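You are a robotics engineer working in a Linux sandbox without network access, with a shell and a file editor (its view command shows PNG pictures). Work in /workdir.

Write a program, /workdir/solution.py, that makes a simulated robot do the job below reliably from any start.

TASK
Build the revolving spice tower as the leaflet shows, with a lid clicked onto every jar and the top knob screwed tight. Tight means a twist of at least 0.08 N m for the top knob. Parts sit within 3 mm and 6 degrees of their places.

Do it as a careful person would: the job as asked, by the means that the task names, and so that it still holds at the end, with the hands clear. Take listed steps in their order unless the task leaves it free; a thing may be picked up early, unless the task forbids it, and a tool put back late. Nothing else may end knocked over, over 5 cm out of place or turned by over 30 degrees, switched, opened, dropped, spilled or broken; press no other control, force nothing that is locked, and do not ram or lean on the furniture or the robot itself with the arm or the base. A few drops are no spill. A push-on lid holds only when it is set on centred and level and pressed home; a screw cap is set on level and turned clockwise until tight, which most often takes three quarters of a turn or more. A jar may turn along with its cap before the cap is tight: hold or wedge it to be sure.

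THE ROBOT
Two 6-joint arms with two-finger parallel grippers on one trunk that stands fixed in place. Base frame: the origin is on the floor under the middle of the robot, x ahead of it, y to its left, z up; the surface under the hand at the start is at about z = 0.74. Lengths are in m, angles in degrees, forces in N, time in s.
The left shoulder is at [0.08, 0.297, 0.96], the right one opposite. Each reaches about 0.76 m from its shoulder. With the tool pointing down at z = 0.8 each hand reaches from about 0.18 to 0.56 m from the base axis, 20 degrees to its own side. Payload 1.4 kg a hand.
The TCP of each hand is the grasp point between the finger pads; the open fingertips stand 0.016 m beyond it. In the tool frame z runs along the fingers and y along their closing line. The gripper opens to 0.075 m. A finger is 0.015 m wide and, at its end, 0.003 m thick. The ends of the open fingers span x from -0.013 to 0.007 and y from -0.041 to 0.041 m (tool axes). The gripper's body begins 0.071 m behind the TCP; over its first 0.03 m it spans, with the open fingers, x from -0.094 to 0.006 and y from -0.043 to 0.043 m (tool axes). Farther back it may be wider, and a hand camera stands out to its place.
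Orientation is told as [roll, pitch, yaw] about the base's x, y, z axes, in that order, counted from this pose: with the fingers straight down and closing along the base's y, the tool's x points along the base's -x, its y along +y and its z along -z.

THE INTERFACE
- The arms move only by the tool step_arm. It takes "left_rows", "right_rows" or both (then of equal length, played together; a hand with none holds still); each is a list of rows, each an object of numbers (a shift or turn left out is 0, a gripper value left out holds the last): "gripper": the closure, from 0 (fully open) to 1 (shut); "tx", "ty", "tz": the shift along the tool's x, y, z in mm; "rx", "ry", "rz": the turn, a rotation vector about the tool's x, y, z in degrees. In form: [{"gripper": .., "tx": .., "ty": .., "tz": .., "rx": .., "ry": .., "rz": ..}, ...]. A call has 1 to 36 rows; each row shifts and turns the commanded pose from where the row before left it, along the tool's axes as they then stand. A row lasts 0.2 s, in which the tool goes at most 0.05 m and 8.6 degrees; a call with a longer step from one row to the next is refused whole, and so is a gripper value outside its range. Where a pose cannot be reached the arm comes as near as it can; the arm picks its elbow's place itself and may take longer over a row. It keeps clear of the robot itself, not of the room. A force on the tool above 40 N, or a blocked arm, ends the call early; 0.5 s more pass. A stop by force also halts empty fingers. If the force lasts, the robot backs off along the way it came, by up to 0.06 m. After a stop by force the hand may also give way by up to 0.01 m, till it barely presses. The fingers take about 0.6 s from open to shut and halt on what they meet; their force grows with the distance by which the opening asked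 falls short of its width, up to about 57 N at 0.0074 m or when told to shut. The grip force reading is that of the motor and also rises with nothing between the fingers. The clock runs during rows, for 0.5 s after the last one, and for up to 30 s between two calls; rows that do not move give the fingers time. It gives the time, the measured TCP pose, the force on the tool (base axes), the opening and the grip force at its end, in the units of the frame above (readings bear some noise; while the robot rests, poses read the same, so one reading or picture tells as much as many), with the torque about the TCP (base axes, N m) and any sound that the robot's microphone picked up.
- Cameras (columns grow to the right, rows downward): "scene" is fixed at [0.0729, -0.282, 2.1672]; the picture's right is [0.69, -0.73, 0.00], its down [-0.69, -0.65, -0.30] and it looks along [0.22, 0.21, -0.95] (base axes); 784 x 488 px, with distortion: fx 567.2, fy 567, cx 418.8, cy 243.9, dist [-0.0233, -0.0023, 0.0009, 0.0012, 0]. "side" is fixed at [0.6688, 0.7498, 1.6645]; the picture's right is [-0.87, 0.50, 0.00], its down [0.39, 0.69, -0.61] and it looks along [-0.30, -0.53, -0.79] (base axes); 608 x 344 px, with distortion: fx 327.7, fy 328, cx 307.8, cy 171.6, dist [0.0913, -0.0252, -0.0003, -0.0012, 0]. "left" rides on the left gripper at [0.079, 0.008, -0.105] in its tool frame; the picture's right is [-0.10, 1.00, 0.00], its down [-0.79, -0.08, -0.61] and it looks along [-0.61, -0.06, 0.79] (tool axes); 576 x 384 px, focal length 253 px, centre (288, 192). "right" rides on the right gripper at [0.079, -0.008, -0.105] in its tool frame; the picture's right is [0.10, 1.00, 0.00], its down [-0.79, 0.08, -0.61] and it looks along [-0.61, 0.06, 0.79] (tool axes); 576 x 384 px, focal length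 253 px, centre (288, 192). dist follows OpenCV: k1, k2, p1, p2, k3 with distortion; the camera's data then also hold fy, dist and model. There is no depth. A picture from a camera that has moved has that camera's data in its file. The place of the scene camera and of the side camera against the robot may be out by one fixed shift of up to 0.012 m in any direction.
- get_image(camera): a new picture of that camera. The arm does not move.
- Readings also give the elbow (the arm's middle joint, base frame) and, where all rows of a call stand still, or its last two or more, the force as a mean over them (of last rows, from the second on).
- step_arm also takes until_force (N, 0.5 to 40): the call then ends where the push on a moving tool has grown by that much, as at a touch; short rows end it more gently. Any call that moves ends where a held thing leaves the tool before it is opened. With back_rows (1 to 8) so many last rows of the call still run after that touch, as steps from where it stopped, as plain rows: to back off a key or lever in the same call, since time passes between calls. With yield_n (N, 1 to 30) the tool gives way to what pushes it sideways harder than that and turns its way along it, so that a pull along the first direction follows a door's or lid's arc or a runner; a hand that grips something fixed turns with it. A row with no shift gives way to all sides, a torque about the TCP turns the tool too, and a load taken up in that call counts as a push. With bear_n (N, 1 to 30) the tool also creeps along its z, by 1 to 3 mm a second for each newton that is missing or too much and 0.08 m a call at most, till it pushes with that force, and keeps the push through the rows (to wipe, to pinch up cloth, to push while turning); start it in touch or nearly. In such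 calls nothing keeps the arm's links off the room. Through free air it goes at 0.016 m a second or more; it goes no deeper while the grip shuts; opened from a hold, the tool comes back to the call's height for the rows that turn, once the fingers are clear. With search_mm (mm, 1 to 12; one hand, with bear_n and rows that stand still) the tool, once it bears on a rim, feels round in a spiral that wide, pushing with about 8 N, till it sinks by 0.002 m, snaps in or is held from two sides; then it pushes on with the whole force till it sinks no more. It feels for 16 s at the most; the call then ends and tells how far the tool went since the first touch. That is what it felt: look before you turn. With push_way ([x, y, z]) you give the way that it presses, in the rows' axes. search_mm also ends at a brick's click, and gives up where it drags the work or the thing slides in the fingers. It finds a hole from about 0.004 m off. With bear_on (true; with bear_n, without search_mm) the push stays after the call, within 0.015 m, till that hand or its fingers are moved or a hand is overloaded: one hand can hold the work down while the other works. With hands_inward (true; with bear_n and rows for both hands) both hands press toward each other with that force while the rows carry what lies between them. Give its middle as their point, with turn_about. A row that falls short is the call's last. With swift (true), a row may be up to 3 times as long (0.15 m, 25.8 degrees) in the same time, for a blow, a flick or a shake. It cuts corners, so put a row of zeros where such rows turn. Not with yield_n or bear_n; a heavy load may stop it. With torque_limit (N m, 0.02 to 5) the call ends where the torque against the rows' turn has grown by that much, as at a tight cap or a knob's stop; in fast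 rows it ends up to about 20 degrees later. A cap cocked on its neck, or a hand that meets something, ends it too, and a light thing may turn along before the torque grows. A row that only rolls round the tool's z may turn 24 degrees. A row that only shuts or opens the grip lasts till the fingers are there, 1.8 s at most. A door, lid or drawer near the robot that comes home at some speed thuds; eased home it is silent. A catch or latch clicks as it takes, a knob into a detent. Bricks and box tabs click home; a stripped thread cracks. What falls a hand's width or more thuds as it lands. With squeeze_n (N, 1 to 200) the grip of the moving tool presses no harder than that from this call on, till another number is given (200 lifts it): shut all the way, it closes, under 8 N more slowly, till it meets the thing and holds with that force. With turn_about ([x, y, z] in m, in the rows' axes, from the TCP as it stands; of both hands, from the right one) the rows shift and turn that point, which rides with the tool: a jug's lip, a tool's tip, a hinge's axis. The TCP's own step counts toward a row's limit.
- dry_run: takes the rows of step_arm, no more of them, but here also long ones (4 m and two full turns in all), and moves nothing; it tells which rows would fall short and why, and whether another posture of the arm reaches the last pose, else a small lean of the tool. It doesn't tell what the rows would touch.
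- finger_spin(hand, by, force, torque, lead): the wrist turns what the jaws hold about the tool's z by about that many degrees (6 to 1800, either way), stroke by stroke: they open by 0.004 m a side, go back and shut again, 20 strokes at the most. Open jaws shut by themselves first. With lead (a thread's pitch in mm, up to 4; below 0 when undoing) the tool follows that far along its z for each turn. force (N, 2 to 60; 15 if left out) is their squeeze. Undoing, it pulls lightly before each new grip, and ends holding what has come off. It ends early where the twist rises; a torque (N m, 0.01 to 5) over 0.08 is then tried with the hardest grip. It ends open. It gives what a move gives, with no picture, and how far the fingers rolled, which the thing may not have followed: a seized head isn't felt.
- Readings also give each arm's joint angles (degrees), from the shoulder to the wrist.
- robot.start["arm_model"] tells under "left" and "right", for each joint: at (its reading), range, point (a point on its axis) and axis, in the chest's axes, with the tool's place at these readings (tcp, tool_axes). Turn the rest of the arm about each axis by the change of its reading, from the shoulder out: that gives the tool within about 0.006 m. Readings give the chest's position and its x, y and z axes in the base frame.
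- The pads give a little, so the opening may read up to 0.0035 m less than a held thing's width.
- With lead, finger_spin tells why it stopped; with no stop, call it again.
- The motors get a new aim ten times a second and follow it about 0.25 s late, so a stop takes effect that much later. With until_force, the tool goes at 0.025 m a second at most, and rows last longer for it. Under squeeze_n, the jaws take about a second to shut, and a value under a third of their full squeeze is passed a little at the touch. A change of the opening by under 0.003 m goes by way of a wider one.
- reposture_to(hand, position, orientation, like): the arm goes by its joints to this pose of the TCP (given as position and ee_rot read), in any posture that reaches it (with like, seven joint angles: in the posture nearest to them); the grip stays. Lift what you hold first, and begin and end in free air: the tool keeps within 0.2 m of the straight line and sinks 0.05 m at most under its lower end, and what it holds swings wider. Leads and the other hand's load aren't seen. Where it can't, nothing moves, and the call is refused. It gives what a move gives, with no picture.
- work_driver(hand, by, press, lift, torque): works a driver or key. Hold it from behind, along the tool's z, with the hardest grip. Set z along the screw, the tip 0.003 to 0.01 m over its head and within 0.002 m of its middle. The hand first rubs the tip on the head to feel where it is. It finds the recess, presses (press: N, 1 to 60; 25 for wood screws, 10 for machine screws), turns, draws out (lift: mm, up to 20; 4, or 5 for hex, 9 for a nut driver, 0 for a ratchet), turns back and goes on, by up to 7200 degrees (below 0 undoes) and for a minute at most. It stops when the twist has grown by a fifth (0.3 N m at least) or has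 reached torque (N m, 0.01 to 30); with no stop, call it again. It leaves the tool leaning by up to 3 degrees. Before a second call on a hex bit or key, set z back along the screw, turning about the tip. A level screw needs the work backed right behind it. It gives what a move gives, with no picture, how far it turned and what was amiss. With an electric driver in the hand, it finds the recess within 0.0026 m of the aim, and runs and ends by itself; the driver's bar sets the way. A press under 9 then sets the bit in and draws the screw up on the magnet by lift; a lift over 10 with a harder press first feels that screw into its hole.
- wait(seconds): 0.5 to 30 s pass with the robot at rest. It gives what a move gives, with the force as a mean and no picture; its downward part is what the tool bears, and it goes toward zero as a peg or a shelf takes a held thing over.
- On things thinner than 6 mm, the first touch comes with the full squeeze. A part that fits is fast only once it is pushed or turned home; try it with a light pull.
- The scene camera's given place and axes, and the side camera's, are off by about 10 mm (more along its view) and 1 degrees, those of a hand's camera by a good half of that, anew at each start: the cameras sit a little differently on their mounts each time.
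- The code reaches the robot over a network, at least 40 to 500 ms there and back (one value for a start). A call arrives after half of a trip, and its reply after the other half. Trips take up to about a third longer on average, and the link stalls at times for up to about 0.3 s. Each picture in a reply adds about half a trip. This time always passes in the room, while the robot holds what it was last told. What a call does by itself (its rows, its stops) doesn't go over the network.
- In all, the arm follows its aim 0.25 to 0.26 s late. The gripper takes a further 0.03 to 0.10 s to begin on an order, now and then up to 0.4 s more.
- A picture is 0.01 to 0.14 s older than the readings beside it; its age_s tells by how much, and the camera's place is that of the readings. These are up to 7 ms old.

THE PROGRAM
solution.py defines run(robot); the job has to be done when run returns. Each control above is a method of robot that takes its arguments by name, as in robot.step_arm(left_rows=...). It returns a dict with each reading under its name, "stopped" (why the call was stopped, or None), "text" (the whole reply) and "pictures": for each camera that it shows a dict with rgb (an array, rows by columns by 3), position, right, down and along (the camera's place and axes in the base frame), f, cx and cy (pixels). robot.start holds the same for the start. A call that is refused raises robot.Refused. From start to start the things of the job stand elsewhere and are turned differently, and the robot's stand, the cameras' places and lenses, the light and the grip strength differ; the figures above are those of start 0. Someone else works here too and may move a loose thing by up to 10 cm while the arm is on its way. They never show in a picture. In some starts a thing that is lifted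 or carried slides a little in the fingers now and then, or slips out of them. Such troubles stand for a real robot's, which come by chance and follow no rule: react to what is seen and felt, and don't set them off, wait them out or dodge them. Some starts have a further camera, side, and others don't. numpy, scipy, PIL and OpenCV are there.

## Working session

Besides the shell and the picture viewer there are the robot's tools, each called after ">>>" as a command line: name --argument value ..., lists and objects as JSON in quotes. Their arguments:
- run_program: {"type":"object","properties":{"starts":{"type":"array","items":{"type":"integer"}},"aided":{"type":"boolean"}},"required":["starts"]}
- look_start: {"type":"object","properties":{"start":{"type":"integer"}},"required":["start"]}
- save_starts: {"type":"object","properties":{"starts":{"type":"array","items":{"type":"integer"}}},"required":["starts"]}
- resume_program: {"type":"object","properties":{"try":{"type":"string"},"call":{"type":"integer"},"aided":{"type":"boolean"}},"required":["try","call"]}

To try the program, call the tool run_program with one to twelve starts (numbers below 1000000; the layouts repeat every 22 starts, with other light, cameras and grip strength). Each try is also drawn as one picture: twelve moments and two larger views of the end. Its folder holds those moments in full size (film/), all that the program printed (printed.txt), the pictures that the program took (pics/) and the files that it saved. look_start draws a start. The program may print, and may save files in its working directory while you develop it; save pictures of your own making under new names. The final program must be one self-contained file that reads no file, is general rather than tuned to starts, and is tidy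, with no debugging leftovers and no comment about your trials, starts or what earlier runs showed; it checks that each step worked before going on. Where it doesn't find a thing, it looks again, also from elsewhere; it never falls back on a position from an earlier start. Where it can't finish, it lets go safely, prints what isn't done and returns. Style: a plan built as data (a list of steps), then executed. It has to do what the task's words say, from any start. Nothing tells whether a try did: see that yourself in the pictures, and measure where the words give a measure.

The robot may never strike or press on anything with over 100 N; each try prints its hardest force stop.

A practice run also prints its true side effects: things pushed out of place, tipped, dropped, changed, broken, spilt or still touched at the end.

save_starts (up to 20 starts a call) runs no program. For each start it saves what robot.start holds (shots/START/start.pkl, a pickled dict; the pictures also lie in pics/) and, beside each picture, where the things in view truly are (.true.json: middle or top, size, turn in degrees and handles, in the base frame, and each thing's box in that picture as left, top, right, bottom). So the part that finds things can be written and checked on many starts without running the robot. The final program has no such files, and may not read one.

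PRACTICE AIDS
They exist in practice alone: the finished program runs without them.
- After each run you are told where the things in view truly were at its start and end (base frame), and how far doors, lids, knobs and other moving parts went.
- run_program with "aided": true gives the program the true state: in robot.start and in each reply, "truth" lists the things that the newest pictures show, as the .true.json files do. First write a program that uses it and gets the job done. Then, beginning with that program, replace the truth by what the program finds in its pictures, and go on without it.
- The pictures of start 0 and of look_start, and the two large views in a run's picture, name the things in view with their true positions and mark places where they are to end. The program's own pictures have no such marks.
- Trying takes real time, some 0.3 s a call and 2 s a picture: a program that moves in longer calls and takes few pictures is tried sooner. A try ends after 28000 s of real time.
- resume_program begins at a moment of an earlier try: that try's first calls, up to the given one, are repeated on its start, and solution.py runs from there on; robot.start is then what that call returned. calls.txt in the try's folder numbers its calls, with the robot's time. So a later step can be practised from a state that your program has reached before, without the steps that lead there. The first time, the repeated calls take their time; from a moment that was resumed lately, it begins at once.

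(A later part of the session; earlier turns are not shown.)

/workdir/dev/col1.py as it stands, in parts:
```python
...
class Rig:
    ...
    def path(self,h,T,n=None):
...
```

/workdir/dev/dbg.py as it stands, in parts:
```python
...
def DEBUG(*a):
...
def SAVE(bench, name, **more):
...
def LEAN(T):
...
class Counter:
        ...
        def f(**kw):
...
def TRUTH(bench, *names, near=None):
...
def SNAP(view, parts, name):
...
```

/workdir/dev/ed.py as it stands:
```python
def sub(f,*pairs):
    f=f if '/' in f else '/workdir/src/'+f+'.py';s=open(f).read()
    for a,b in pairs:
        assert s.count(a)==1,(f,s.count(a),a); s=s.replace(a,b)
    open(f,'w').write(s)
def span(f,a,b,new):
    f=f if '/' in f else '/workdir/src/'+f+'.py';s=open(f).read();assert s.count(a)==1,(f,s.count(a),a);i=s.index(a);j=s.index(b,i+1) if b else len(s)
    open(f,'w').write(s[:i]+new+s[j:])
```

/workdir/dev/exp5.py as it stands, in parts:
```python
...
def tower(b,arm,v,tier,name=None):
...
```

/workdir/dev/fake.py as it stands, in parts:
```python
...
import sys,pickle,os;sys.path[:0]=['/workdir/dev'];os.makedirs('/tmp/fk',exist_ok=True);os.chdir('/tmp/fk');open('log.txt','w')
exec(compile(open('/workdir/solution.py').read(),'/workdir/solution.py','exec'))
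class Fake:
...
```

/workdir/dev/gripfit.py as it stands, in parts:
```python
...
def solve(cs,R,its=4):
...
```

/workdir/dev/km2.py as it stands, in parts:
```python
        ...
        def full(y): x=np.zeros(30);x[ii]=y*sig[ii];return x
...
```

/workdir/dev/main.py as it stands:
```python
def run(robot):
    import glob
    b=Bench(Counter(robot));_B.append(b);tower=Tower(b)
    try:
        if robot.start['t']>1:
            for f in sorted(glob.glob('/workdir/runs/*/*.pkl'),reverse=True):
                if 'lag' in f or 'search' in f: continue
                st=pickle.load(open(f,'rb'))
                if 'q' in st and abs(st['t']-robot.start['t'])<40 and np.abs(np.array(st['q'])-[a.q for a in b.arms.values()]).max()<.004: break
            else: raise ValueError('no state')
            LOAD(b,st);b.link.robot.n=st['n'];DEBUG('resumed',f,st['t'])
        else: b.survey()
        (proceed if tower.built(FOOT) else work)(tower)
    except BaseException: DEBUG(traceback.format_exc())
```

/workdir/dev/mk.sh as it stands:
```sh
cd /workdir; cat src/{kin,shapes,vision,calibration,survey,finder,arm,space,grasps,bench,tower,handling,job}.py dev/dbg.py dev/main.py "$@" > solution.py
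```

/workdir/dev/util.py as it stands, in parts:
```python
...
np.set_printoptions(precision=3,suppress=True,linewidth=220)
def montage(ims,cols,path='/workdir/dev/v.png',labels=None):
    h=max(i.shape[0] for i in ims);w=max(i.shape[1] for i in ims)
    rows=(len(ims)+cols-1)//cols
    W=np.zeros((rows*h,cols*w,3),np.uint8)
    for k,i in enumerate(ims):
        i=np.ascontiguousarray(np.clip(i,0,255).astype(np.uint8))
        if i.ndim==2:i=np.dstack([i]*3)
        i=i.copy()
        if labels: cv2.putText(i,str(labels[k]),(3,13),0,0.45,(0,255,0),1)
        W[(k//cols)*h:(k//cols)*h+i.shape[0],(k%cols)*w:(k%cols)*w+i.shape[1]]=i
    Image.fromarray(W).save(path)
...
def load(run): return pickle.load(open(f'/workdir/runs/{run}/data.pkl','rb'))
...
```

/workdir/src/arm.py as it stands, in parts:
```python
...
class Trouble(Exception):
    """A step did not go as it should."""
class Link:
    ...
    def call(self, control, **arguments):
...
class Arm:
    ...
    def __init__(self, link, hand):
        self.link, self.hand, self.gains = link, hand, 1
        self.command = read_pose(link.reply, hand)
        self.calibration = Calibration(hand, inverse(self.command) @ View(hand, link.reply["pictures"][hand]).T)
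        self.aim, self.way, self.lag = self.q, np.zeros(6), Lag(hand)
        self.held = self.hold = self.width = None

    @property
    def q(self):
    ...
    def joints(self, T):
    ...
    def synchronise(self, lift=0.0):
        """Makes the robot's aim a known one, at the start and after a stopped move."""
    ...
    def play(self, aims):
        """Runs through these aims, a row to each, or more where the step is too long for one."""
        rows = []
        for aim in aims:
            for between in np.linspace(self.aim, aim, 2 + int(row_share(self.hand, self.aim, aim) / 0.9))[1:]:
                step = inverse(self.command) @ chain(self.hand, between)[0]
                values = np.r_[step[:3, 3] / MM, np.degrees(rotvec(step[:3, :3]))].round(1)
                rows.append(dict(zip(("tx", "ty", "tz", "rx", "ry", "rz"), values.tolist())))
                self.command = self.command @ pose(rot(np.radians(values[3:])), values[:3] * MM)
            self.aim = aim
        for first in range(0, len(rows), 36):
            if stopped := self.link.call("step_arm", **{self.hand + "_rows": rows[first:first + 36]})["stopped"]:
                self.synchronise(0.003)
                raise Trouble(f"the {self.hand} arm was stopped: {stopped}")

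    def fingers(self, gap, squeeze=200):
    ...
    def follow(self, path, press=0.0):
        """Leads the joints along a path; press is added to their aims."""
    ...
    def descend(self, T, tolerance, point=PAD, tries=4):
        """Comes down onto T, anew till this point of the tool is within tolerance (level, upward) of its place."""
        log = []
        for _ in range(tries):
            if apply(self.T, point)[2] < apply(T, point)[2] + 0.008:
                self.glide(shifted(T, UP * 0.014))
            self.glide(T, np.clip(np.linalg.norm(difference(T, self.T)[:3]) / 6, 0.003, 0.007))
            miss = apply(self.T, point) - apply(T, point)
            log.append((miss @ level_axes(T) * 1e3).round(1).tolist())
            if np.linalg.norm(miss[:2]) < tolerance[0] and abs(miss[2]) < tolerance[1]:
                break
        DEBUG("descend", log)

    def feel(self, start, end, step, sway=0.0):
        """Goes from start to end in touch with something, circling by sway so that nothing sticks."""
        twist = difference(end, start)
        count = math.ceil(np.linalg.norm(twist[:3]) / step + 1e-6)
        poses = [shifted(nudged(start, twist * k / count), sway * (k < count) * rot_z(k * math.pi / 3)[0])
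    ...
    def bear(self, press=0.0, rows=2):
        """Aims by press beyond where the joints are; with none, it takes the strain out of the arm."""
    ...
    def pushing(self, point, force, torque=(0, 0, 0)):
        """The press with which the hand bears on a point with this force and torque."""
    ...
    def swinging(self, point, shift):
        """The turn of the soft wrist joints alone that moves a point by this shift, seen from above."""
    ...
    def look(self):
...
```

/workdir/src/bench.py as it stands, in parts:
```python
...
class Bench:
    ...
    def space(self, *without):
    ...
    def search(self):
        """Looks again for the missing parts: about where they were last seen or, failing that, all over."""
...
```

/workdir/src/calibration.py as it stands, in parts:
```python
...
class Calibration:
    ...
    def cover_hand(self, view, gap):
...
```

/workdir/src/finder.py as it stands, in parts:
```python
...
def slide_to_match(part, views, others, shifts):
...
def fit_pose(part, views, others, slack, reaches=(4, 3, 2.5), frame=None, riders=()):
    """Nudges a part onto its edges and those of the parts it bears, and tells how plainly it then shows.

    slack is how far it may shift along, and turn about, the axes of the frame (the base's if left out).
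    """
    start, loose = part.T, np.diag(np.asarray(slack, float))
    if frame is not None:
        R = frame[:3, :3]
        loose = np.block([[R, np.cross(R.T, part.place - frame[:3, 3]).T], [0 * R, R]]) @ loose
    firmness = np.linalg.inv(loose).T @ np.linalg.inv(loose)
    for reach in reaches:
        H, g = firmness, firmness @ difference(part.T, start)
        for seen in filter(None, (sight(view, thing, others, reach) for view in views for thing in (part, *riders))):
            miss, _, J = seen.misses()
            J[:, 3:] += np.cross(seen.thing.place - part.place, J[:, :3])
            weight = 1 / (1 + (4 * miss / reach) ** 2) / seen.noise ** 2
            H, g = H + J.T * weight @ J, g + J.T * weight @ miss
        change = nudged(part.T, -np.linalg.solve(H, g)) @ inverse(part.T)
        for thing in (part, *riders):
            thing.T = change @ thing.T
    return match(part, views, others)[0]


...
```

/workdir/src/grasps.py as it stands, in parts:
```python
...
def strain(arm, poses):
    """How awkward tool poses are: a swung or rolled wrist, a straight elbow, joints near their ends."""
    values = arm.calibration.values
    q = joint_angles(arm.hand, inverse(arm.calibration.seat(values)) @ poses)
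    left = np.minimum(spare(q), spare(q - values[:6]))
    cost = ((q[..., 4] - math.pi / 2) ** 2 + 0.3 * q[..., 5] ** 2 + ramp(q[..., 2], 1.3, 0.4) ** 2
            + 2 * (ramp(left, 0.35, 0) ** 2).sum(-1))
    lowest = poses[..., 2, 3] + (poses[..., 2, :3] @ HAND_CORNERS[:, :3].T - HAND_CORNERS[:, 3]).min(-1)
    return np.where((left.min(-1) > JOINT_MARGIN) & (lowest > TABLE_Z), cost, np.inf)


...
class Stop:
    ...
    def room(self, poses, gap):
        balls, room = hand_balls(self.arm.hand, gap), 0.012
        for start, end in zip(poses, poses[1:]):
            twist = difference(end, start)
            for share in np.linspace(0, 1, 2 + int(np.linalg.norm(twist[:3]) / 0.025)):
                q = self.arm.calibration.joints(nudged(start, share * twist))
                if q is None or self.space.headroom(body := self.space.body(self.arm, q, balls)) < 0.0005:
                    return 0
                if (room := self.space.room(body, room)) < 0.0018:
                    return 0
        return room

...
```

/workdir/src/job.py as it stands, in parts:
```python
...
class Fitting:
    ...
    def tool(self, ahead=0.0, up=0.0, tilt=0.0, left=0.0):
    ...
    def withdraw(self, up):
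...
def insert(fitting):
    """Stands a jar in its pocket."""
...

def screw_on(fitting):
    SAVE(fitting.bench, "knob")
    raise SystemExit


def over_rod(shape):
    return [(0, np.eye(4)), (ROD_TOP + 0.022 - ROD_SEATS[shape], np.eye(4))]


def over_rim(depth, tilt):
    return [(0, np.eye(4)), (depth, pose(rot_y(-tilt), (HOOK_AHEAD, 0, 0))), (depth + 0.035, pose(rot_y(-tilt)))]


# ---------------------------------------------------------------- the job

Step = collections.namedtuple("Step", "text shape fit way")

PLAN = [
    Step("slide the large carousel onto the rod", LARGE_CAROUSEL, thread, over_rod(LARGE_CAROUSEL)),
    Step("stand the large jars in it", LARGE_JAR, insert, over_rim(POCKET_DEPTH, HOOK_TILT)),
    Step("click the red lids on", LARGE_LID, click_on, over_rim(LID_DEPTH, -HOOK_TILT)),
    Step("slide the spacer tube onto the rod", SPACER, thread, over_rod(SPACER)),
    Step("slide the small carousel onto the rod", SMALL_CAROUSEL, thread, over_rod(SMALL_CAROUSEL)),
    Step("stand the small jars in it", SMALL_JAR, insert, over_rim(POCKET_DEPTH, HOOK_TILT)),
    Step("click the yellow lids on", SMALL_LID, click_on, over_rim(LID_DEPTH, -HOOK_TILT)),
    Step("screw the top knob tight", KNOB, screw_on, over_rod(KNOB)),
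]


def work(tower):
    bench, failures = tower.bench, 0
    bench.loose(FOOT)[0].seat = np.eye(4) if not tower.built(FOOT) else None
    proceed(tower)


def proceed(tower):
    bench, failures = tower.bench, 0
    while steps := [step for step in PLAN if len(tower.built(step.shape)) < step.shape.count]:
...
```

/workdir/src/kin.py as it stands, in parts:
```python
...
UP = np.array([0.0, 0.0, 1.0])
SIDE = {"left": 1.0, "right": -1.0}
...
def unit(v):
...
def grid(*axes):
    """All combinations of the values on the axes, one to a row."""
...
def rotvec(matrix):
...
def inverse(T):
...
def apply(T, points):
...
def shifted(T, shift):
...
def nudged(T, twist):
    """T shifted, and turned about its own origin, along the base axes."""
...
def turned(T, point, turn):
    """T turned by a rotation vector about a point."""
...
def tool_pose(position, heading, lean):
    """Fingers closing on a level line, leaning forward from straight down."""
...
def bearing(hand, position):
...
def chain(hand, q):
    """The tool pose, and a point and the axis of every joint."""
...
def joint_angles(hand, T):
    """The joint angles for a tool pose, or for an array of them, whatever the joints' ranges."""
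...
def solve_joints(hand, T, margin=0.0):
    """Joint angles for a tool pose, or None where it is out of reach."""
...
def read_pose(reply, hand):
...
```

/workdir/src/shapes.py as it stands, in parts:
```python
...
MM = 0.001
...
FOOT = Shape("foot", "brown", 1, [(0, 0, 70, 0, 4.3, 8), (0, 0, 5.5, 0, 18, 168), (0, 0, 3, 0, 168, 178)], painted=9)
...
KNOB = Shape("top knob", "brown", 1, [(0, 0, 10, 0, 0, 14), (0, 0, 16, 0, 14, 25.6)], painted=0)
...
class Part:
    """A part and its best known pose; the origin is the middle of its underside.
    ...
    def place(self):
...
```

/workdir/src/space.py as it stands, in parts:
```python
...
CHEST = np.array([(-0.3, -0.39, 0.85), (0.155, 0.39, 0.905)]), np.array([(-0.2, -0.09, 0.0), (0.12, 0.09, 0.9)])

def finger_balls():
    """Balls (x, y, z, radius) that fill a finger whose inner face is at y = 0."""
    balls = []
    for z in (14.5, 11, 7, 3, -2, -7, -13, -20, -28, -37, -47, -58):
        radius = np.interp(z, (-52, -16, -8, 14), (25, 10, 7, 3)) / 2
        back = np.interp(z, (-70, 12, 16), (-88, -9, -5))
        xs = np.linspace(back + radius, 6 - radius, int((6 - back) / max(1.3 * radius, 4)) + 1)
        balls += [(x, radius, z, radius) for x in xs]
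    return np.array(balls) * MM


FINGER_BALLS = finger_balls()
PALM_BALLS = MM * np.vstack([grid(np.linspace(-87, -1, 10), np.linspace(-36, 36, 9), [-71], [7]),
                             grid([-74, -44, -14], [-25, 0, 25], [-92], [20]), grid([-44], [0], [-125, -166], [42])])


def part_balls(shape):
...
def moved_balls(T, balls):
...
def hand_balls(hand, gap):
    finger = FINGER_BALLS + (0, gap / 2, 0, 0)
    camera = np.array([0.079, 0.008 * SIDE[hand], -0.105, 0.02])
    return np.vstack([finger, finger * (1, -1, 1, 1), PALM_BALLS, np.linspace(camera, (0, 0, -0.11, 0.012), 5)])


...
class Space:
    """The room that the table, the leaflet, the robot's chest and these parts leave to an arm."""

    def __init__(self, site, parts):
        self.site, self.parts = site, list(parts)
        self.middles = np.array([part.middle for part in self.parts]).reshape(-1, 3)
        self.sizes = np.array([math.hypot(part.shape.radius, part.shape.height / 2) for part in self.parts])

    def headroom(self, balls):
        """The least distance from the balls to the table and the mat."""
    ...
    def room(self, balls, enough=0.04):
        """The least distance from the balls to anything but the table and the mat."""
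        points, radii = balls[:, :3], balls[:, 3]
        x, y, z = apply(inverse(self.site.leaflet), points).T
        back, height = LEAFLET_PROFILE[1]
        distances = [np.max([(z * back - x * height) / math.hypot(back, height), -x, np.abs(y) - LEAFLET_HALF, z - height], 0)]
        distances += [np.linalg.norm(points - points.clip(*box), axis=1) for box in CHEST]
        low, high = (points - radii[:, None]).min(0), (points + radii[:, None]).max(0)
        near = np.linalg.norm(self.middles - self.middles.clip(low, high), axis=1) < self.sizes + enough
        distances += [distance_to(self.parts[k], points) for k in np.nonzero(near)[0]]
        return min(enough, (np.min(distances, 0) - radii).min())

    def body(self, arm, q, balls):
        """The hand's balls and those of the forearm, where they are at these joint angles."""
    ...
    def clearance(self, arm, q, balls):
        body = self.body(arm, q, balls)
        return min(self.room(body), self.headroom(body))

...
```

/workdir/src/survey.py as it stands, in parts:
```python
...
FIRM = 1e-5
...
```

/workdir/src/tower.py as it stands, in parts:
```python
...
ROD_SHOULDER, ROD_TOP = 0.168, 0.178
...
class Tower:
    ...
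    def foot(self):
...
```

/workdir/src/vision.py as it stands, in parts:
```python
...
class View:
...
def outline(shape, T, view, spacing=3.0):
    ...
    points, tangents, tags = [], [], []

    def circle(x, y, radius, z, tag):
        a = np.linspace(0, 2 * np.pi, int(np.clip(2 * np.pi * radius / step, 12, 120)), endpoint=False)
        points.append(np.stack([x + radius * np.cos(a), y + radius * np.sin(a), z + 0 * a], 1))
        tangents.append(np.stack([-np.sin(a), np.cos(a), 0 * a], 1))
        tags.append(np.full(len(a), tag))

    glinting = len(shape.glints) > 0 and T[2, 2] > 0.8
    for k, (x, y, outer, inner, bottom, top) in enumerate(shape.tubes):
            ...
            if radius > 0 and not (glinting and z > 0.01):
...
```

>>> resume_program --try "012_start32" --call 68 --aided true

```text
start 32: the program crashed; ended at 142 s after 0 calls; force stops 0; side effects: none; picture: runs/013_start32/film.png
truly, at the start (base frame, m): spice tower foot middle [0.44, 0.14, 0.838], turned -90.0 degrees; large carousel middle [0.478, 0.325, 0.764], turned -90.0 degrees; large spice jar middle [0.305, 0.255, 0.776], turned -90.0 degrees; large spice jar middle [0.268, 0.328, 0.776], turned 163.0 degrees; large spice jar middle [0.297, 0.433, 0.776], turned 60.0 degrees; large spice jar middle [0.577, 0.448, 0.772], turned -167.0 degrees; small carousel middle [0.452, -0.07, 0.78], turned -140.0 degrees; small spice jar middle [0.235, 0.223, 0.763], turned 111.0 degrees; small spice jar middle [0.641, -0.258, 0.763], turned -90.0 degrees; small spice jar middle [0.316, -0.178, 0.772], turned -160.0 degrees; small spice jar middle [0.628, -0.087, 0.763], turned 164.0 degrees; spacer tube middle [0.326, 0.334, 0.776], turned -159.0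 degrees; large spice jar lid middle [0.311, 0.171, 0.755], turned 83.0 degrees; large spice jar lid middle [0.277, 0.59, 0.746], turned 76.0 degrees; large spice jar lid middle [0.319, 0.509, 0.755], turned 81.0 degrees; large spice jar lid middle [0.481, 0.555, 0.746], turned -105.0 degrees
truly, at the end (base frame, m): spice tower foot middle [0.44, 0.14, 0.838], turned -90.0 degrees; large carousel middle [0.44, 0.14, 0.782], turned -157.0 degrees; large spice jar middle [0.305, 0.255, 0.776], turned -90.0 degrees; large spice jar middle [0.268, 0.328, 0.776], turned 163.0 degrees; large spice jar middle [0.297, 0.433, 0.776], turned 60.0 degrees; large spice jar middle [0.577, 0.448, 0.772], turned -167.0 degrees; small carousel middle [0.452, -0.07, 0.78], turned -140.0 degrees; small spice jar middle [0.235, 0.223, 0.763], turned 111.0 degrees; small spice jar middle [0.641, -0.258, 0.763], turned -90.0 degrees; small spice jar middle [0.316, -0.178, 0.772], turned -160.0 degrees; small spice jar middle [0.628, -0.087, 0.763], turned 164.0 degrees; spacer tube middle [0.326, 0.334, 0.776], turned -159.0 degrees; large spice jar lid middle [0.311, 0.171, 0.755], turned 83.0 degrees; large spice jar lid middle [0.277, 0.59, 0.746], turned 76.0 degrees; large spice jar lid middle [0.319, 0.509, 0.755], turned 81.0 degrees; large spice jar lid middle [0.481, 0.555, 0.746], turned -105.0 degrees
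Traceback (most recent call last):
  File "solution.py", line 2253, in run
    b=Bench(Counter(robot));_B.append(b);a=b.arms['left']
  File "solution.py", line 1555, in __init__
    self.arms = {hand: Arm(self.link, hand) for hand in SIDE}
                       ~~~^^^^^^^^^^^^^^^^^
  File "solution.py", line 1112, in __init__
    self.calibration = Calibration(hand, inverse(self.command) @ View(hand, link.reply["pictures"][hand]).T)
                                                                            ~~~~~~~~~~~~~~~~~~~~~~^^^^^^
KeyError: 'left'
```

```bash
cd /workdir; cat > solution.py <<'E'
def run(robot):
    open('log.txt','w').write(str({k:v for k,v in robot.start.items() if k in('text','stopped','taken')}))
E
```

```text
(no output)
```

>>> resume_program --try "012_start32" --call 68

```text
start 32: the program ran to its end; ended at 142 s after 0 calls; force stops 0; side effects: none; picture: runs/014_start32/film.png
truly, at the start (base frame, m): spice tower foot middle [0.44, 0.14, 0.838], turned -90.0 degrees; large carousel middle [0.478, 0.325, 0.764], turned -90.0 degrees; large spice jar middle [0.305, 0.255, 0.776], turned -90.0 degrees; large spice jar middle [0.268, 0.328, 0.776], turned 163.0 degrees; large spice jar middle [0.297, 0.433, 0.776], turned 60.0 degrees; large spice jar middle [0.577, 0.448, 0.772], turned -167.0 degrees; small carousel middle [0.452, -0.07, 0.78], turned -140.0 degrees; small spice jar middle [0.235, 0.223, 0.763], turned 111.0 degrees; small spice jar middle [0.641, -0.258, 0.763], turned -90.0 degrees; small spice jar middle [0.316, -0.178, 0.772], turned -160.0 degrees; small spice jar middle [0.628, -0.087, 0.763], turned 164.0 degrees; spacer tube middle [0.326, 0.334, 0.776], turned -159.0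 degrees; large spice jar lid middle [0.311, 0.171, 0.755], turned 83.0 degrees; large spice jar lid middle [0.277, 0.59, 0.746], turned 76.0 degrees; large spice jar lid middle [0.319, 0.509, 0.755], turned 81.0 degrees; large spice jar lid middle [0.481, 0.555, 0.746], turned -105.0 degrees
truly, at the end (base frame, m): spice tower foot middle [0.44, 0.14, 0.838], turned -90.0 degrees; large carousel middle [0.44, 0.14, 0.782], turned -157.0 degrees; large spice jar middle [0.305, 0.255, 0.776], turned -90.0 degrees; large spice jar middle [0.268, 0.328, 0.776], turned 163.0 degrees; large spice jar middle [0.297, 0.433, 0.776], turned 60.0 degrees; large spice jar middle [0.577, 0.448, 0.772], turned -167.0 degrees; small carousel middle [0.452, -0.07, 0.78], turned -140.0 degrees; small spice jar middle [0.235, 0.223, 0.763], turned 111.0 degrees; small spice jar middle [0.641, -0.258, 0.763], turned -90.0 degrees; small spice jar middle [0.316, -0.178, 0.772], turned -160.0 degrees; small spice jar middle [0.628, -0.087, 0.763], turned 164.0 degrees; spacer tube middle [0.326, 0.334, 0.776], turned -159.0 degrees; large spice jar lid middle [0.311, 0.171, 0.755], turned 83.0 degrees; large spice jar lid middle [0.277, 0.59, 0.746], turned 76.0 degrees; large spice jar lid middle [0.319, 0.509, 0.755], turned 81.0 degrees; large spice jar lid middle [0.481, 0.555, 0.746], turned -105.0 degrees
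```

```bash
cd /workdir; cat runs/014_start32/log.txt
```

```text
{'stopped': None, 'text': "t: 142.3\nleft_position: [0.2943, 0.429, 0.8172]\nleft_ee_rot: [0.3, -35.0, 38.1]\nleft_force: [1.0, -0.9, 2.7]\nleft_moment: [-0.01, 0.04, -0.01]\nleft_finger_gap: 0.0616\nleft_finger_force: 0.0\nleft_joint angles: [-26.0, -5.6, 0.0, 155.9, -4.6, 97.2, 9.9]\nleft_elbow: [0.0547, 0.2971, 1.2231]\nleft hand out of reach, approached as far as the arm can: row 5 (row 5: the arm would meet the robot's body; short by 0.006 m and 0.0 degrees)\nright_position: [0.1211, -0.5601, 1.0005]\nright_ee_rot: [0.0, -10.0, -74.5]\nright_force: [-0.1, -0.1, -0.6]\nright_moment: [0.01, 0.01, 0.02]\nright_finger_gap: 0.075\nright_finger_force: 0.0\nright_joint angles: [-76.7, -0.6, 0.0, 99.6, 71.0, 89.6, -2.1]\nright_elbow: [0.064, -0.3169, 1.2238]\nleft joints allow a turn about the tool's z of: [0.0, -110.0]\nchest position: [0.0, -0.0001, 0.96]\nchest axes: [[1.0, 0.0, 0.0], [0.0, 1.0, 0.0], [0.0, 0.0, 1.0]]"}
```

```bash
cd /workdir; cat > /tmp/x.py <<'E'
def run(robot):
    import re
    rng=np.random.default_rng(1);out=[]
    while len(out)<500:
        h=rng.choice(['left','right']);s=SIDE[h];T0=read_pose(robot.start,h)
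        p=np.array([.4,s*rng.uniform(-.1,.6),rng.uniform(.755,.92)]);T=tool_pose(p,bearing(h,p-[.15,0,0])+rng.uniform(-1.6,1.6)*rng.choice([.3,1]),np.radians(rng.uniform(-50,65)))
        Ts=[]
        for k in range(35):
            X=shifted(T,[-.008*k,0,0])
            if solve_joints(h,X,.03) is not None: Ts.append(X)
            elif Ts: break
        if len(Ts)<4: continue
        rows=[]
        for A,B in zip([T0]+Ts,Ts):
            d=inverse(A)@B;rows.append(dict(zip(("tx","ty","tz","rx","ry","rz"),np.r_[d[:3,3]/MM,np.degrees(rotvec(d[:3,:3]))].tolist())))
        try: t=robot.dry_run(**{h+'_rows':rows})['text']
        except robot.Refused as e: t='REF'+str(e)
        out.append((str(h),Ts,t))
    pickle.dump(out,open('dry.pk','wb'))
E
bash dev/mk.sh /tmp/x.py
```

```text
(no output)
```

>>> run_program --starts '[32]' --aided true

```text
start 32: the program ran to its end; ended at 50 s after 500 calls; force stops 0; side effects: none; picture: runs/015_start32/film.png
truly, at the start (base frame, m): spice tower foot middle [0.44, 0.14, 0.838], turned -90.0 degrees; large carousel middle [0.478, 0.325, 0.764], turned -90.0 degrees; large spice jar middle [0.305, 0.255, 0.776], turned -90.0 degrees; large spice jar middle [0.268, 0.328, 0.776], turned 163.0 degrees; large spice jar middle [0.297, 0.433, 0.776], turned 60.0 degrees; large spice jar middle [0.577, 0.448, 0.772], turned -167.0 degrees; small carousel middle [0.452, -0.07, 0.78], turned -140.0 degrees; small spice jar middle [0.235, 0.223, 0.763], turned 111.0 degrees; small spice jar middle [0.641, -0.258, 0.763], turned -90.0 degrees; small spice jar middle [0.316, -0.178, 0.772], turned -160.0 degrees; small spice jar middle [0.628, -0.087, 0.763], turned 164.0 degrees; spacer tube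 middle [0.326, 0.334, 0.776], turned -159.0 degrees; large spice jar lid middle [0.311, 0.171, 0.755], turned 83.0 degrees; large spice jar lid middle [0.277, 0.59, 0.746], turned 76.0 degrees; large spice jar lid middle [0.319, 0.509, 0.755], turned 81.0 degrees; large spice jar lid middle [0.481, 0.555, 0.746], turned -105.0 degrees
truly, at the end (base frame, m): spice tower foot middle [0.44, 0.14, 0.838], turned -90.0 degrees; large carousel middle [0.478, 0.325, 0.764], turned -90.0 degrees; large spice jar middle [0.305, 0.255, 0.776], turned -90.0 degrees; large spice jar middle [0.268, 0.328, 0.776], turned 163.0 degrees; large spice jar middle [0.297, 0.433, 0.776], turned 60.0 degrees; large spice jar middle [0.577, 0.448, 0.772], turned -167.0 degrees; small carousel middle [0.452, -0.07, 0.78], turned -140.0 degrees; small spice jar middle [0.235, 0.223, 0.763], turned 111.0 degrees; small spice jar middle [0.641, -0.258, 0.763], turned -90.0 degrees; small spice jar middle [0.316, -0.178, 0.772], turned -160.0 degrees; small spice jar middle [0.628, -0.087, 0.763], turned 164.0 degrees; spacer tube middle [0.326, 0.334, 0.776], turned -159.0 degrees; large spice jar lid middle [0.311, 0.171, 0.755], turned 83.0 degrees; large spice jar lid middle [0.277, 0.59, 0.746], turned 76.0 degrees; large spice jar lid middle [0.319, 0.509, 0.755], turned 81.0 degrees; large spice jar lid middle [0.481, 0.555, 0.746], turned -105.0 degrees
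```

```bash
cd /workdir; python3 - <<'E'
import pickle,re,collections
o=pickle.load(open('runs/015_start32/dry.pk','rb'))
c=collections.Counter(re.sub(r'[-\d.]+','#',t)[:110] for h,T,t in o)
for k,v in c.most_common(8):print(v,repr(k))
print([t for h,T,t in o if 'body' in t][0][:500])
E
```

```text
151 'every row is in reach'
26 "left hand would fall short: row #, #, #, #, #, #, #, #, #, # (row #: the arm would meet the robot's body; shor"
23 "right hand would fall short: row #, #, #, #, #, #, #, #, #, # (row #: the arm would meet the robot's body; sho"
18 "left hand would fall short: row #, #, #, #, #, #, #, #, # (row #: the arm would meet the robot's body; short b"
16 "right hand would fall short: row #, #, #, #, #, #, #, #, # (row #: the arm would meet the robot's body; short "
16 "left hand would fall short: row #, #, #, #, #, #, # (row #: the arm would meet the robot's body; short by # m "
15 "left hand would fall short: row #, #, #, #, #, # (row #: the arm would meet the robot's body; short by # m and"
14 "left hand would fall short: row #, #, #, #, #, #, #, #, #, #, #, # (row #: the arm would meet the robot's body"
right hand would fall short: row 25, 26, 27, 28, 29, 30, 31, 32, 33, 34, 35 (row 25: the arm would meet the robot's body; short by 0.005 m and 0.0 degrees; no clear posture reaches the last pose from here)
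```

```bash
cd /workdir; cat > dev/body.py <<'E'
import pickle,re
exec(open('/workdir/solution.py').read())
from scipy.optimize import least_squares
o=pickle.load(open('/workdir/runs/015_start32/dry.pk','rb'))
lim=[];free=[]
for h,Ts,t in o:
    m=re.search(r'fall short: row ([\d, ]+) \(row (\d+): ([^;]*); short by ([\d.]+)',t)
    if not m: free.append((h,Ts[-1]));continue
    k=int(m[2])
    if k>1 and 'body' in m[3] and float(m[4])<.012: lim.append((h,shifted(Ts[k-1],[float(m[4]),0,0])))
print(len(lim),len(free))
def feat(h,T):
    q=joint_angles(h,T);P=chain(h,q)[1]
    cam=apply(T,(.079,.008*SIDE[h],-.105));d=lambda p:min(np.linalg.norm(p-p.clip(*b),axis=-1).min() for b in CHEST)
    B=moved_balls(T,hand_balls(h,.075)[:-5]);rest=min((np.linalg.norm(B[:,:3]-B[:,:3].clip(*b),axis=1)-B[:,3]).min() for b in CHEST)
    return cam*[1,SIDE[h],1],d(cam),rest,d(P[3])
import matplotlib;matplotlib.use('Agg');import matplotlib.pyplot as plt
F=[feat(*l) for l in lim];G=[feat(*l) for l in free];C=np.array([f[0] for f in F]);lean=[LEAN(T) for h,T in lim]
fig,a=plt.subplots(2,2,figsize=(13,9))
plt.colorbar(a[0,0].scatter(C[:,0],C[:,2],c=lean,s=12,cmap='jet'));a[0,0].set_title('camera x,z by lean')
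plt.colorbar(a[0,1].scatter(C[:,1],C[:,0],c=C[:,2],s=12,cmap='jet'));a[0,1].set_title('camera y,x by z')
a[1,0].scatter([f[1] for f in F],[f[2] for f in F],c=lean,cmap='jet',s=12);a[1,0].scatter([f[1] for f in G],[f[2] for f in G],c='k',marker='x');a[1,0].set_xlim(-.01,.15);a[1,0].set_title('cam dist vs rest dist')
a[1,1].scatter(lean,[f[1] for f in F],c=C[:,2],cmap='jet',s=12)
for x in a.flat:x.grid()
plt.tight_layout();plt.savefig('/workdir/dev/v.png',dpi=85)
E
python3 dev/body.py
```

```text
327 151Traceback (most recent call last):
  File "/workdir/dev/body.py", line 17, in <module>
    import matplotlib;matplotlib.use('Agg');import matplotlib.pyplot as plt
    ^^^^^^^^^^^^^^^^^
ModuleNotFoundError: No module named 'matplotlib'
```

View /workdir/dev/v.png

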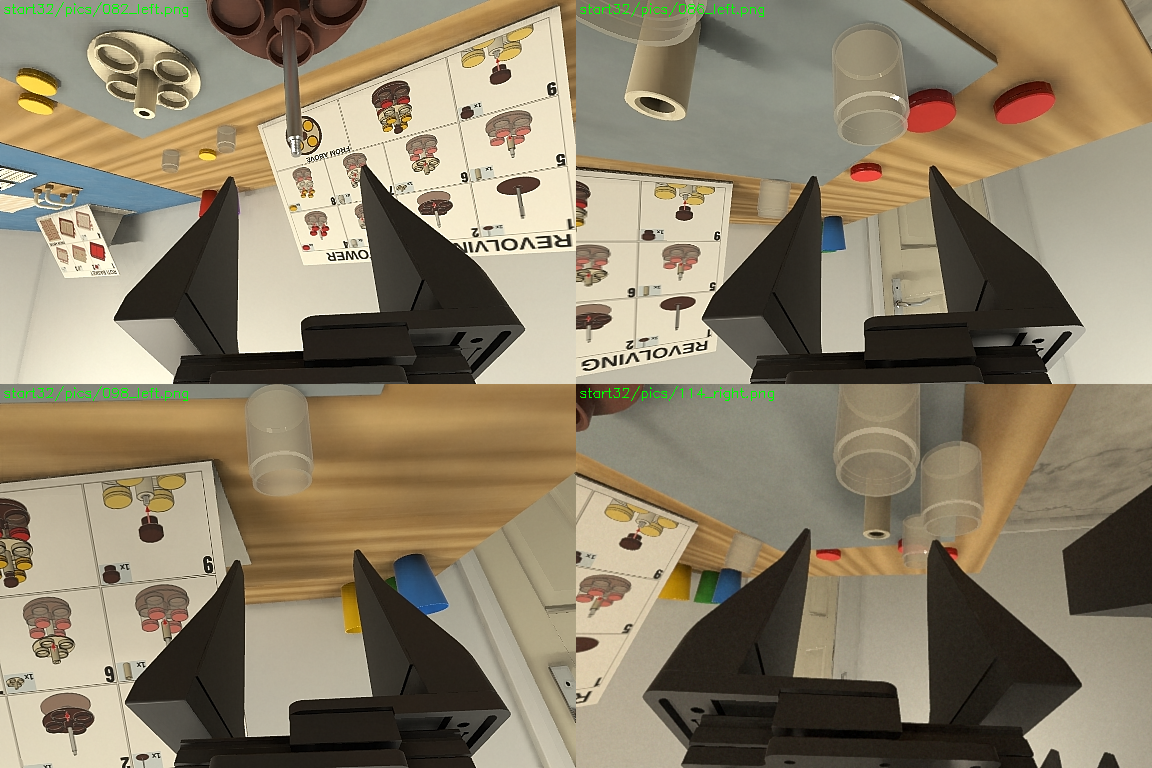

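```bash
cd /workdir; python3 - <<'E'
import sys;sys.path.insert(0,'dev')
from ed import *
span('/workdir/dev/body.py','import matplotlib;',None,'''F=[feat(*l) for l in lim];G=[feat(*l) for l in free];C=np.array([f[0] for f in F]);lean=np.array([LEAN(T) for h,T in lim])
def sc(x,y,c,t):
    x,y,c=map(np.array,(x,y,c));im=np.full((330,450,3),255,np.uint8);n=lambda v:(v-v.min())/np.ptp(v)
    for a,b,k in zip(n(x),n(y),cv2.applyColorMap(np.uint8(n(c)*255),cv2.COLORMAP_JET)[:,0]): cv2.circle(im,(int(15+a*420),int(315-b*280)),2,k.tolist(),-1)
    cv2.putText(im,'%s x %.3f..%.3f y %.3f..%.3f'%(t,x.min(),x.max(),y.min(),y.max()),(5,15),0,.42,(0,0,0));cv2.rectangle(im,(15,35),(435,315),(0,0,0));return im
cv2.imwrite('/workdir/dev/v.png',np.vstack([np.hstack([sc(C[:,0],C[:,2],lean,'cam x,z/lean'),sc(C[:,1],C[:,0],C[:,2],'cam y,x/z')]),np.hstack([sc([f[1] for f in F],[f[2] for f in F],lean,'dcam,drest'),sc(lean,[f[1] for f in F],C[:,2],'lean,dcam')])]))
''')
E
python3 dev/body.py
```

```text
327 151
```

View /workdir/dev/v.png

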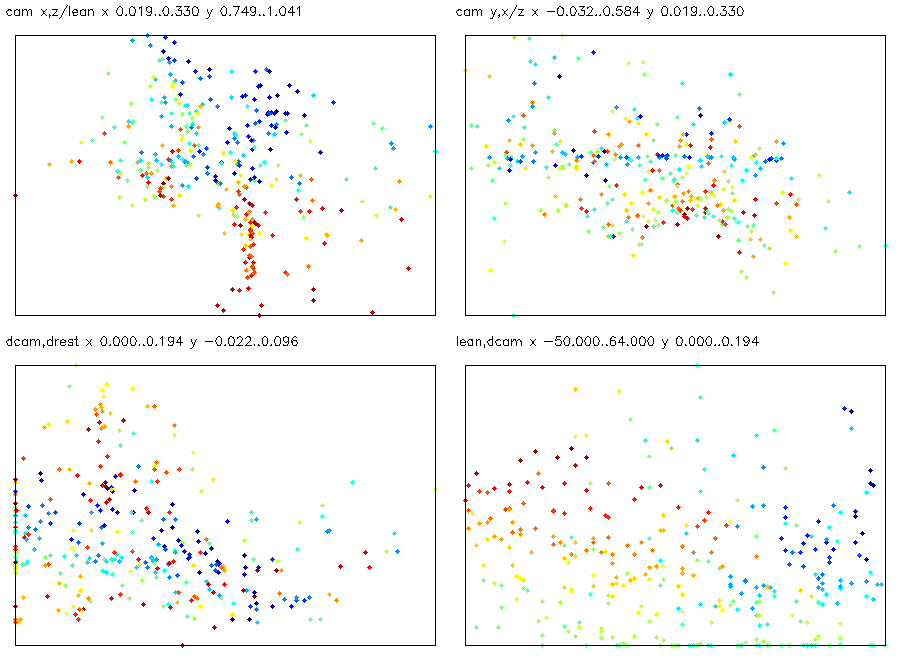

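```bash
cd /workdir; python3 - <<'E'
import sys;sys.path.insert(0,'dev')
from ed import *
span('/workdir/dev/body.py','def feat',None,'''def balls(h,T):
    P=chain(h,joint_angles(h,T))[1];B=np.vstack([moved_balls(T,hand_balls(h,.075)[:-5]),np.c_[np.linspace(P[2],P[3],6),np.full(6,.042)]]);B[:,1]*=SIDE[h];return B
def prep(L): return np.array([balls(*l) for l in L]),np.array([T*np.array([1,SIDE[h],1,1])[:,None]*[1,SIDE[h],1,1] for h,T in L])
def sd(p,v):
    a=np.stack([p[...,0]-v[0],p[...,1]-v[1],p[...,2]-v[2]],-1);b=np.stack([np.hypot(p[...,0]-v[3],p[...,1]-.3)-v[4],p[...,2]-v[5]],-1);c=np.stack([p[...,0]-v[6],np.abs(p[...,1])-v[7]],-1)
    return np.array([np.linalg.norm(np.maximum(d,0),axis=-1)+np.minimum(d.max(-1),0) for d in(a,b,c)])
def dist(D,v):
    B,T=D;cam=T@[v[8],.008,v[9],1];return np.concatenate([sd(B[...,:3],v)-B[...,3],sd(cam[:,None,:3],v)-v[10]],2)
D=prep(lim);E=prep(free);v=v0=np.array([.16,.4,.86,.06,.05,.99,.05,.06,.079,-.105,.03])
for fs in(.01,.003): v=least_squares(lambda v:np.r_[dist(D,v).min((0,2)),(v-v0)*.05],v,loss='cauchy',f_scale=fs).x
d=dist(D,v);r=d.min((0,2));print(v*1e3,np.percentile(r*1e3,[1,10,25,50,75,90,95,98]),np.sort(dist(E,v).min((0,2)))[:5]*1e3,np.bincount(d.min(2).argmin(0)))
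n=2*len(FINGER_BALLS);k=d.min(0).argmin(1)
for nm,a,b in(('finger',0,n),('palm',n,n+90),('back',n+90,n+99),('wrist',n+99,n+107),('cam',n+107,999)):
    m=(k>=a)&(k<b);print(nm,m.sum(),np.percentile(r[m]*1e3,[10,50,90]) if m.any() else '')
for i in np.argsort(-r)[:22]: h,T=lim[i];print(round(r[i]*1e3),np.degrees(joint_angles(h,T)).round(),T[:3,3]*[1,SIDE[h],1])
''')
E
python3 dev/body.py
```

```text
327 151
[ 166.02  431.07  858.25   65.06   60.31 1018.77  -19.61   60.     88.87 -121.37   12.5 ] [-27.24  -7.62  -1.84   0.     1.49   3.7    5.18  11.36] [-11.37 -10.46  -6.06  -5.42  -4.49] [258  68   1]
finger 211 [-4.77  0.09  3.68]
palm 4 [ 0.21  4.68 12.65]
back 1 [-0.68 -0.68 -0.68]
wrist 12 [-24.16  -2.67   3.54]
cam 99 [-11.41  -0.16   2.88]
24 [-58. -31. 161.  12.  77. -15.] [0.2  0.48 0.86]
22 [-33.  -8. 134.  72.  90.   0.] [0.15 0.36 0.91]
17 [ 18.  -5. 134.  71.  89.   3.] [0.15 0.26 0.9 ]
15 [ 51. -42. 163.  16. 116.  26.] [0.24 0.17 0.89]
14 [ 58.  26. 117.  38.  98. -76.] [0.28 0.07 0.8 ]
12 [ 48.  17. 137.  32. 106. -69.] [0.27 0.19 0.8 ]
12 [ 52.  20. 132.  36. 108. -65.] [0.27 0.18 0.8 ]
11 [-44. -48. 165.  22.  54. -34.] [0.25 0.37 0.88]
11 [-59.  15. 130.  72.  82.  11.] [0.14 0.37 0.88]
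9 [ 62.  41. 103.  36.  90. -51.] [0.26 0.   0.76]
9 [ 66.  32. 107.  44. 110. -80.] [0.29 0.03 0.82]
8 [ -9.  12. 138.  67. 112. -26.] [0.13 0.39 0.88]
7 [-28. -25. 145.  62.  87.  60.] [0.19 0.31 0.89]
7 [ 46.  13. 136.  31.  90. -63.] [0.25 0.16 0.8 ]
7 [ 58.  31. 109.  35.  77. -71.] [ 0.25 -0.01  0.79]
7 [  9.   4. 136.  68.  95.  -9.] [0.15 0.31 0.88]
5 [ 17.  -4. 159.  18.  98.  46.] [0.21 0.24 0.78]
5 [-16.   9. 155.  15.  87. -65.] [0.22 0.38 0.76]
5 [ 45.  24. 132.  31.  88.  13.] [0.2  0.14 0.77]
5 [ 31.   4. 145.  30.  90. -18.] [0.22 0.22 0.8 ]
5 [-45.   5. 148.  21.  77. -65.] [0.21 0.45 0.79]
4 [ 45.  32. 138. -18.  41. -55.] [ 0.23 -0.01  0.76]
```

```bash
cd /workdir; python3 - <<'E'
import sys;sys.path.insert(0,'dev')
from ed import *
span('space','CHEST =','\n\n\ndef finger_balls','CHEST_CORNER, SHOULDER_RADIUS, SHOULDER_TOP = np.array([0.171, 0.435, 0.863]), 0.068, 1.025')
sub('space',('''    camera = np.array([0.079, 0.008 * SIDE[hand], -0.105, 0.02])
    return np.vstack([finger, finger * (1, -1, 1, 1), PALM_BALLS, np.linspace(camera, (0, 0, -0.11, 0.012), 5)])
''','''    return np.vstack([finger, finger * (1, -1, 1, 1), PALM_BALLS, CAMERA_BALLS * (1, SIDE[hand], 1, 1)])


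def room_from_chest(hand, q, balls):
    """How far the hand is from where the robot itself would halt it."""
    x, y, z = apply(chain(hand, q)[0], balls[:, :3]).T
    box = np.array([x, np.abs(y), z]) - CHEST_CORNER[:, None]
    column = np.array([np.hypot(x - 0.065, np.abs(y) - 0.3) - SHOULDER_RADIUS, z - SHOULDER_TOP])
    return min((np.linalg.norm(np.maximum(beyond, 0), axis=0) - balls[:, 3]).min() for beyond in (box, column))
'''),
('''[-125, -166], [42])])
''','''[-125, -166], [42])])
CAMERA_BALLS = MM * np.vstack([(89, 8, -121, 15), np.linspace((79, 8, -105, 20), (0, 0, -110, 12), 5)])
'''),
("the table, the leaflet, the robot's chest and these parts","the table, the leaflet and these parts"),
('        distances += [np.linalg.norm(points - points.clip(*box), axis=1) for box in CHEST]\n',''),
('to anything but the table and the mat','to the leaflet and the parts'),
('return min(self.room(body), self.headroom(body))','return min(self.room(body), self.headroom(body), room_from_chest(arm.hand, q, balls) + 0.005)'))
sub('grasps',('''                if (room := self.space.room(body, room)) < 0.0018:''','''                if (room := min(self.space.room(body, room), room_from_chest(self.arm.hand, q, balls))) < 0.0018:'''),
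('''    lowest = poses[..., 2, 3]''','''    for T in arm.mishaps:
        cost = cost + 2 * np.exp(-(((poses - T)[..., :3, :] / (0.3, 0.3, 0.3, 0.04)) ** 2).sum((-1, -2)))
    lowest = poses[..., 2, 3]'''),('a straight elbow, joints near their ends."""','a straight elbow, joints near their ends, mishaps."""'))
sub('arm',('''            if stopped := self.link.call("step_arm", **{self.hand + "_rows": rows[first:first + 36]})["stopped"]:
                self.synchronise(0.003)
                raise Trouble(f"the {self.hand} arm was stopped: {stopped}")
''','''            reply = self.link.call("step_arm", **{self.hand + "_rows": rows[first:first + 36]})
            if reply["stopped"] or "out of reach" in reply["text"]:
                DEBUG("TEXT", [l for l in reply["text"].split("\\n") if "out of reach" in l], np.degrees(self.q))
                self.mishaps.append(self.calibration.tool(self.aim))
                self.synchronise(0.003)
                raise Trouble(f"the {self.hand} arm was stopped: {reply['stopped'] or 'out of reach'}")
'''),('        self.held = self.hold = self.width = None\n','        self.held = self.hold = self.width = None\n        self.mishaps = []\n'),
('''        DEBUG("descend", log)
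''','''        DEBUG("descend", log)
        if np.linalg.norm(miss) > 0.009:
            self.mishaps.append(T)
            self.bear()
            raise Trouble(f"something is in the way of the {self.hand} hand")
'''))
sub('finder',('''        change = nudged(part.T, -np.linalg.solve(H, g)) @ inverse(part.T)
        for thing in (part, *riders):
            thing.T = change @ thing.T
''','''        twist, pivot = -np.linalg.solve(H, g), part.place
        for thing in (part, *riders):
            thing.T = shifted(turned(thing.T, pivot, twist[3:]), twist[:3])
'''))
sub('vision',('glinting = len(shape.glints) > 0 and T[2, 2] > 0.8','glinting = len(shape.glints) > 0 and T[2, 2] > 0.8 and unit(eye - UP * shape.height)[2] > 0.3'))
E
bash dev/mk.sh; export OMP_NUM_THREADS=1 OPENBLAS_NUM_THREADS=1; for s in 32 3; do echo == $s; python3 dev/fake.py 012_start$s | grep -E "\), \(|TROUBLE|Error|real"; done
```

```text
== 32
 real 39.62865686416626
== 3
333 plan red lid [0.22 0.38 0.74] [-0.06  0.02  1.  ] 5.6 [('left', -28, -25, -28), ('right', 44, 44, 44)]
 real 77.61231565475464
```

```bash
cd /workdir; python3 - <<'E'
import sys;sys.path.insert(0,'dev')
from ed import *
span('job','def screw_on','def over_rod','''def screw_on(fitting):
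    arm, link, b = fitting.arm, fitting.bench.link, fitting.bench
    SAVE(fitting.bench, "knob")
    top = ROD_TOP - ROD_SHOULDER
    rd = lambda: (fitting.place * 1e3, link.reply[arm.hand + "_moment"], link.reply[arm.hand + "_force"], arm.gap * 1e3)
    for _ in range(5):
        arm.descend(fitting.tool(up=top + 0.004), (0.001, 0.003), arm.hold[:3, 3])
        arm.feel(fitting.tool(up=top + 0.004), fitting.tool(up=top - 0.002), 0.002); DEBUG("K1", *rd())
        for sway in (.0015, .002):
            up = fitting.place[2]
            arm.feel(fitting.tool(up=up), fitting.tool(up=up - 0.004), 0.0003, sway); DEBUG("K2", *rd())
        seat = fitting.tower.foot.T @ fitting.frame; seen = []
        for way in (1, -1):
            arm.bear(arm.swinging(fitting.point, way * 0.008 * seat[:3, 1]), 4); DEBUG("K3", *rd()); seen.append(fitting.place[1])
        arm.bear()
        if np.ptp(seen) < .005: break
        fitting.withdraw(top + .02); fitting.look()
    else: raise SystemExit
    def path(a, c, up):
        T = fitting.tool(up=up); return [arm.joints(turned(T, seat[:3, 3], UP * x)) for x in np.radians(np.linspace(a, c, 2 + abs(c - a) // 5))]
    start = 0
    for k in range(26):
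        up = fitting.place[2]
        for a, c in ((start, -15), (-15, -45)):
            arm.follow(path(a, c, up), arm.pushing(fitting.point, -UP * 2)); DEBUG("turn", k, *rd())
        arm.bear(); arm.fingers(.044)
        v = arm.look(); arm.calibration.cover_hand(v, arm.gap); probe = Part(KNOB, shifted(seat, UP * up)); slide_to_match(probe, [v], [], np.outer(np.arange(-10, 5) * MM, UP))
        sc = fit_pose(probe, [v], [], (.001, .001, .005, .02, .02, FIRM)); DEBUG("knob", sc, (probe.place - seat[:3, 3]) * 1e3)
        if k % 5 == 0: SNAP(v, [probe], "knob")
        if k % 3 == 0: TRUTH(b, "foot", "knob")
        if sc < .3: break
        arm.follow(path(-45, 45, (probe.place - seat[:3, 3])[2])); start = 45
        arm.fingers(0, 8 if k < 20 else 15)
    raise SystemExit


''')
sub('/workdir/dev/main.py',('        (proceed if','''        if np.linalg.norm([p for p in b.parts if p.shape is FOOT][0].place[:2]-(.44,.04))<.03: del PLAN[1:-1]
        (proceed if'''))
E
bash dev/mk.sh; python3 dev/fake.py 012_start3 | tail -12
```

```text
  File "/workdir/solution.py", line 2299, in run
    (proceed if tower.built(FOOT) else work)(tower)
    ~~~~~~~~~~~~~~~~~~~~~~~~~~~~~~~~~~~~~~~~^^^^^^^
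  File "/workdir/solution.py", line 2224, in proceed
    step.fit(fitting)
    ~~~~~~~~^^^^^^^^^
  File "/workdir/solution.py", line 2167, in screw_on
    else: raise SystemExit
          ^^^^^^^^^^^^^^^^
SystemExit

 real 1.996131420135498
```

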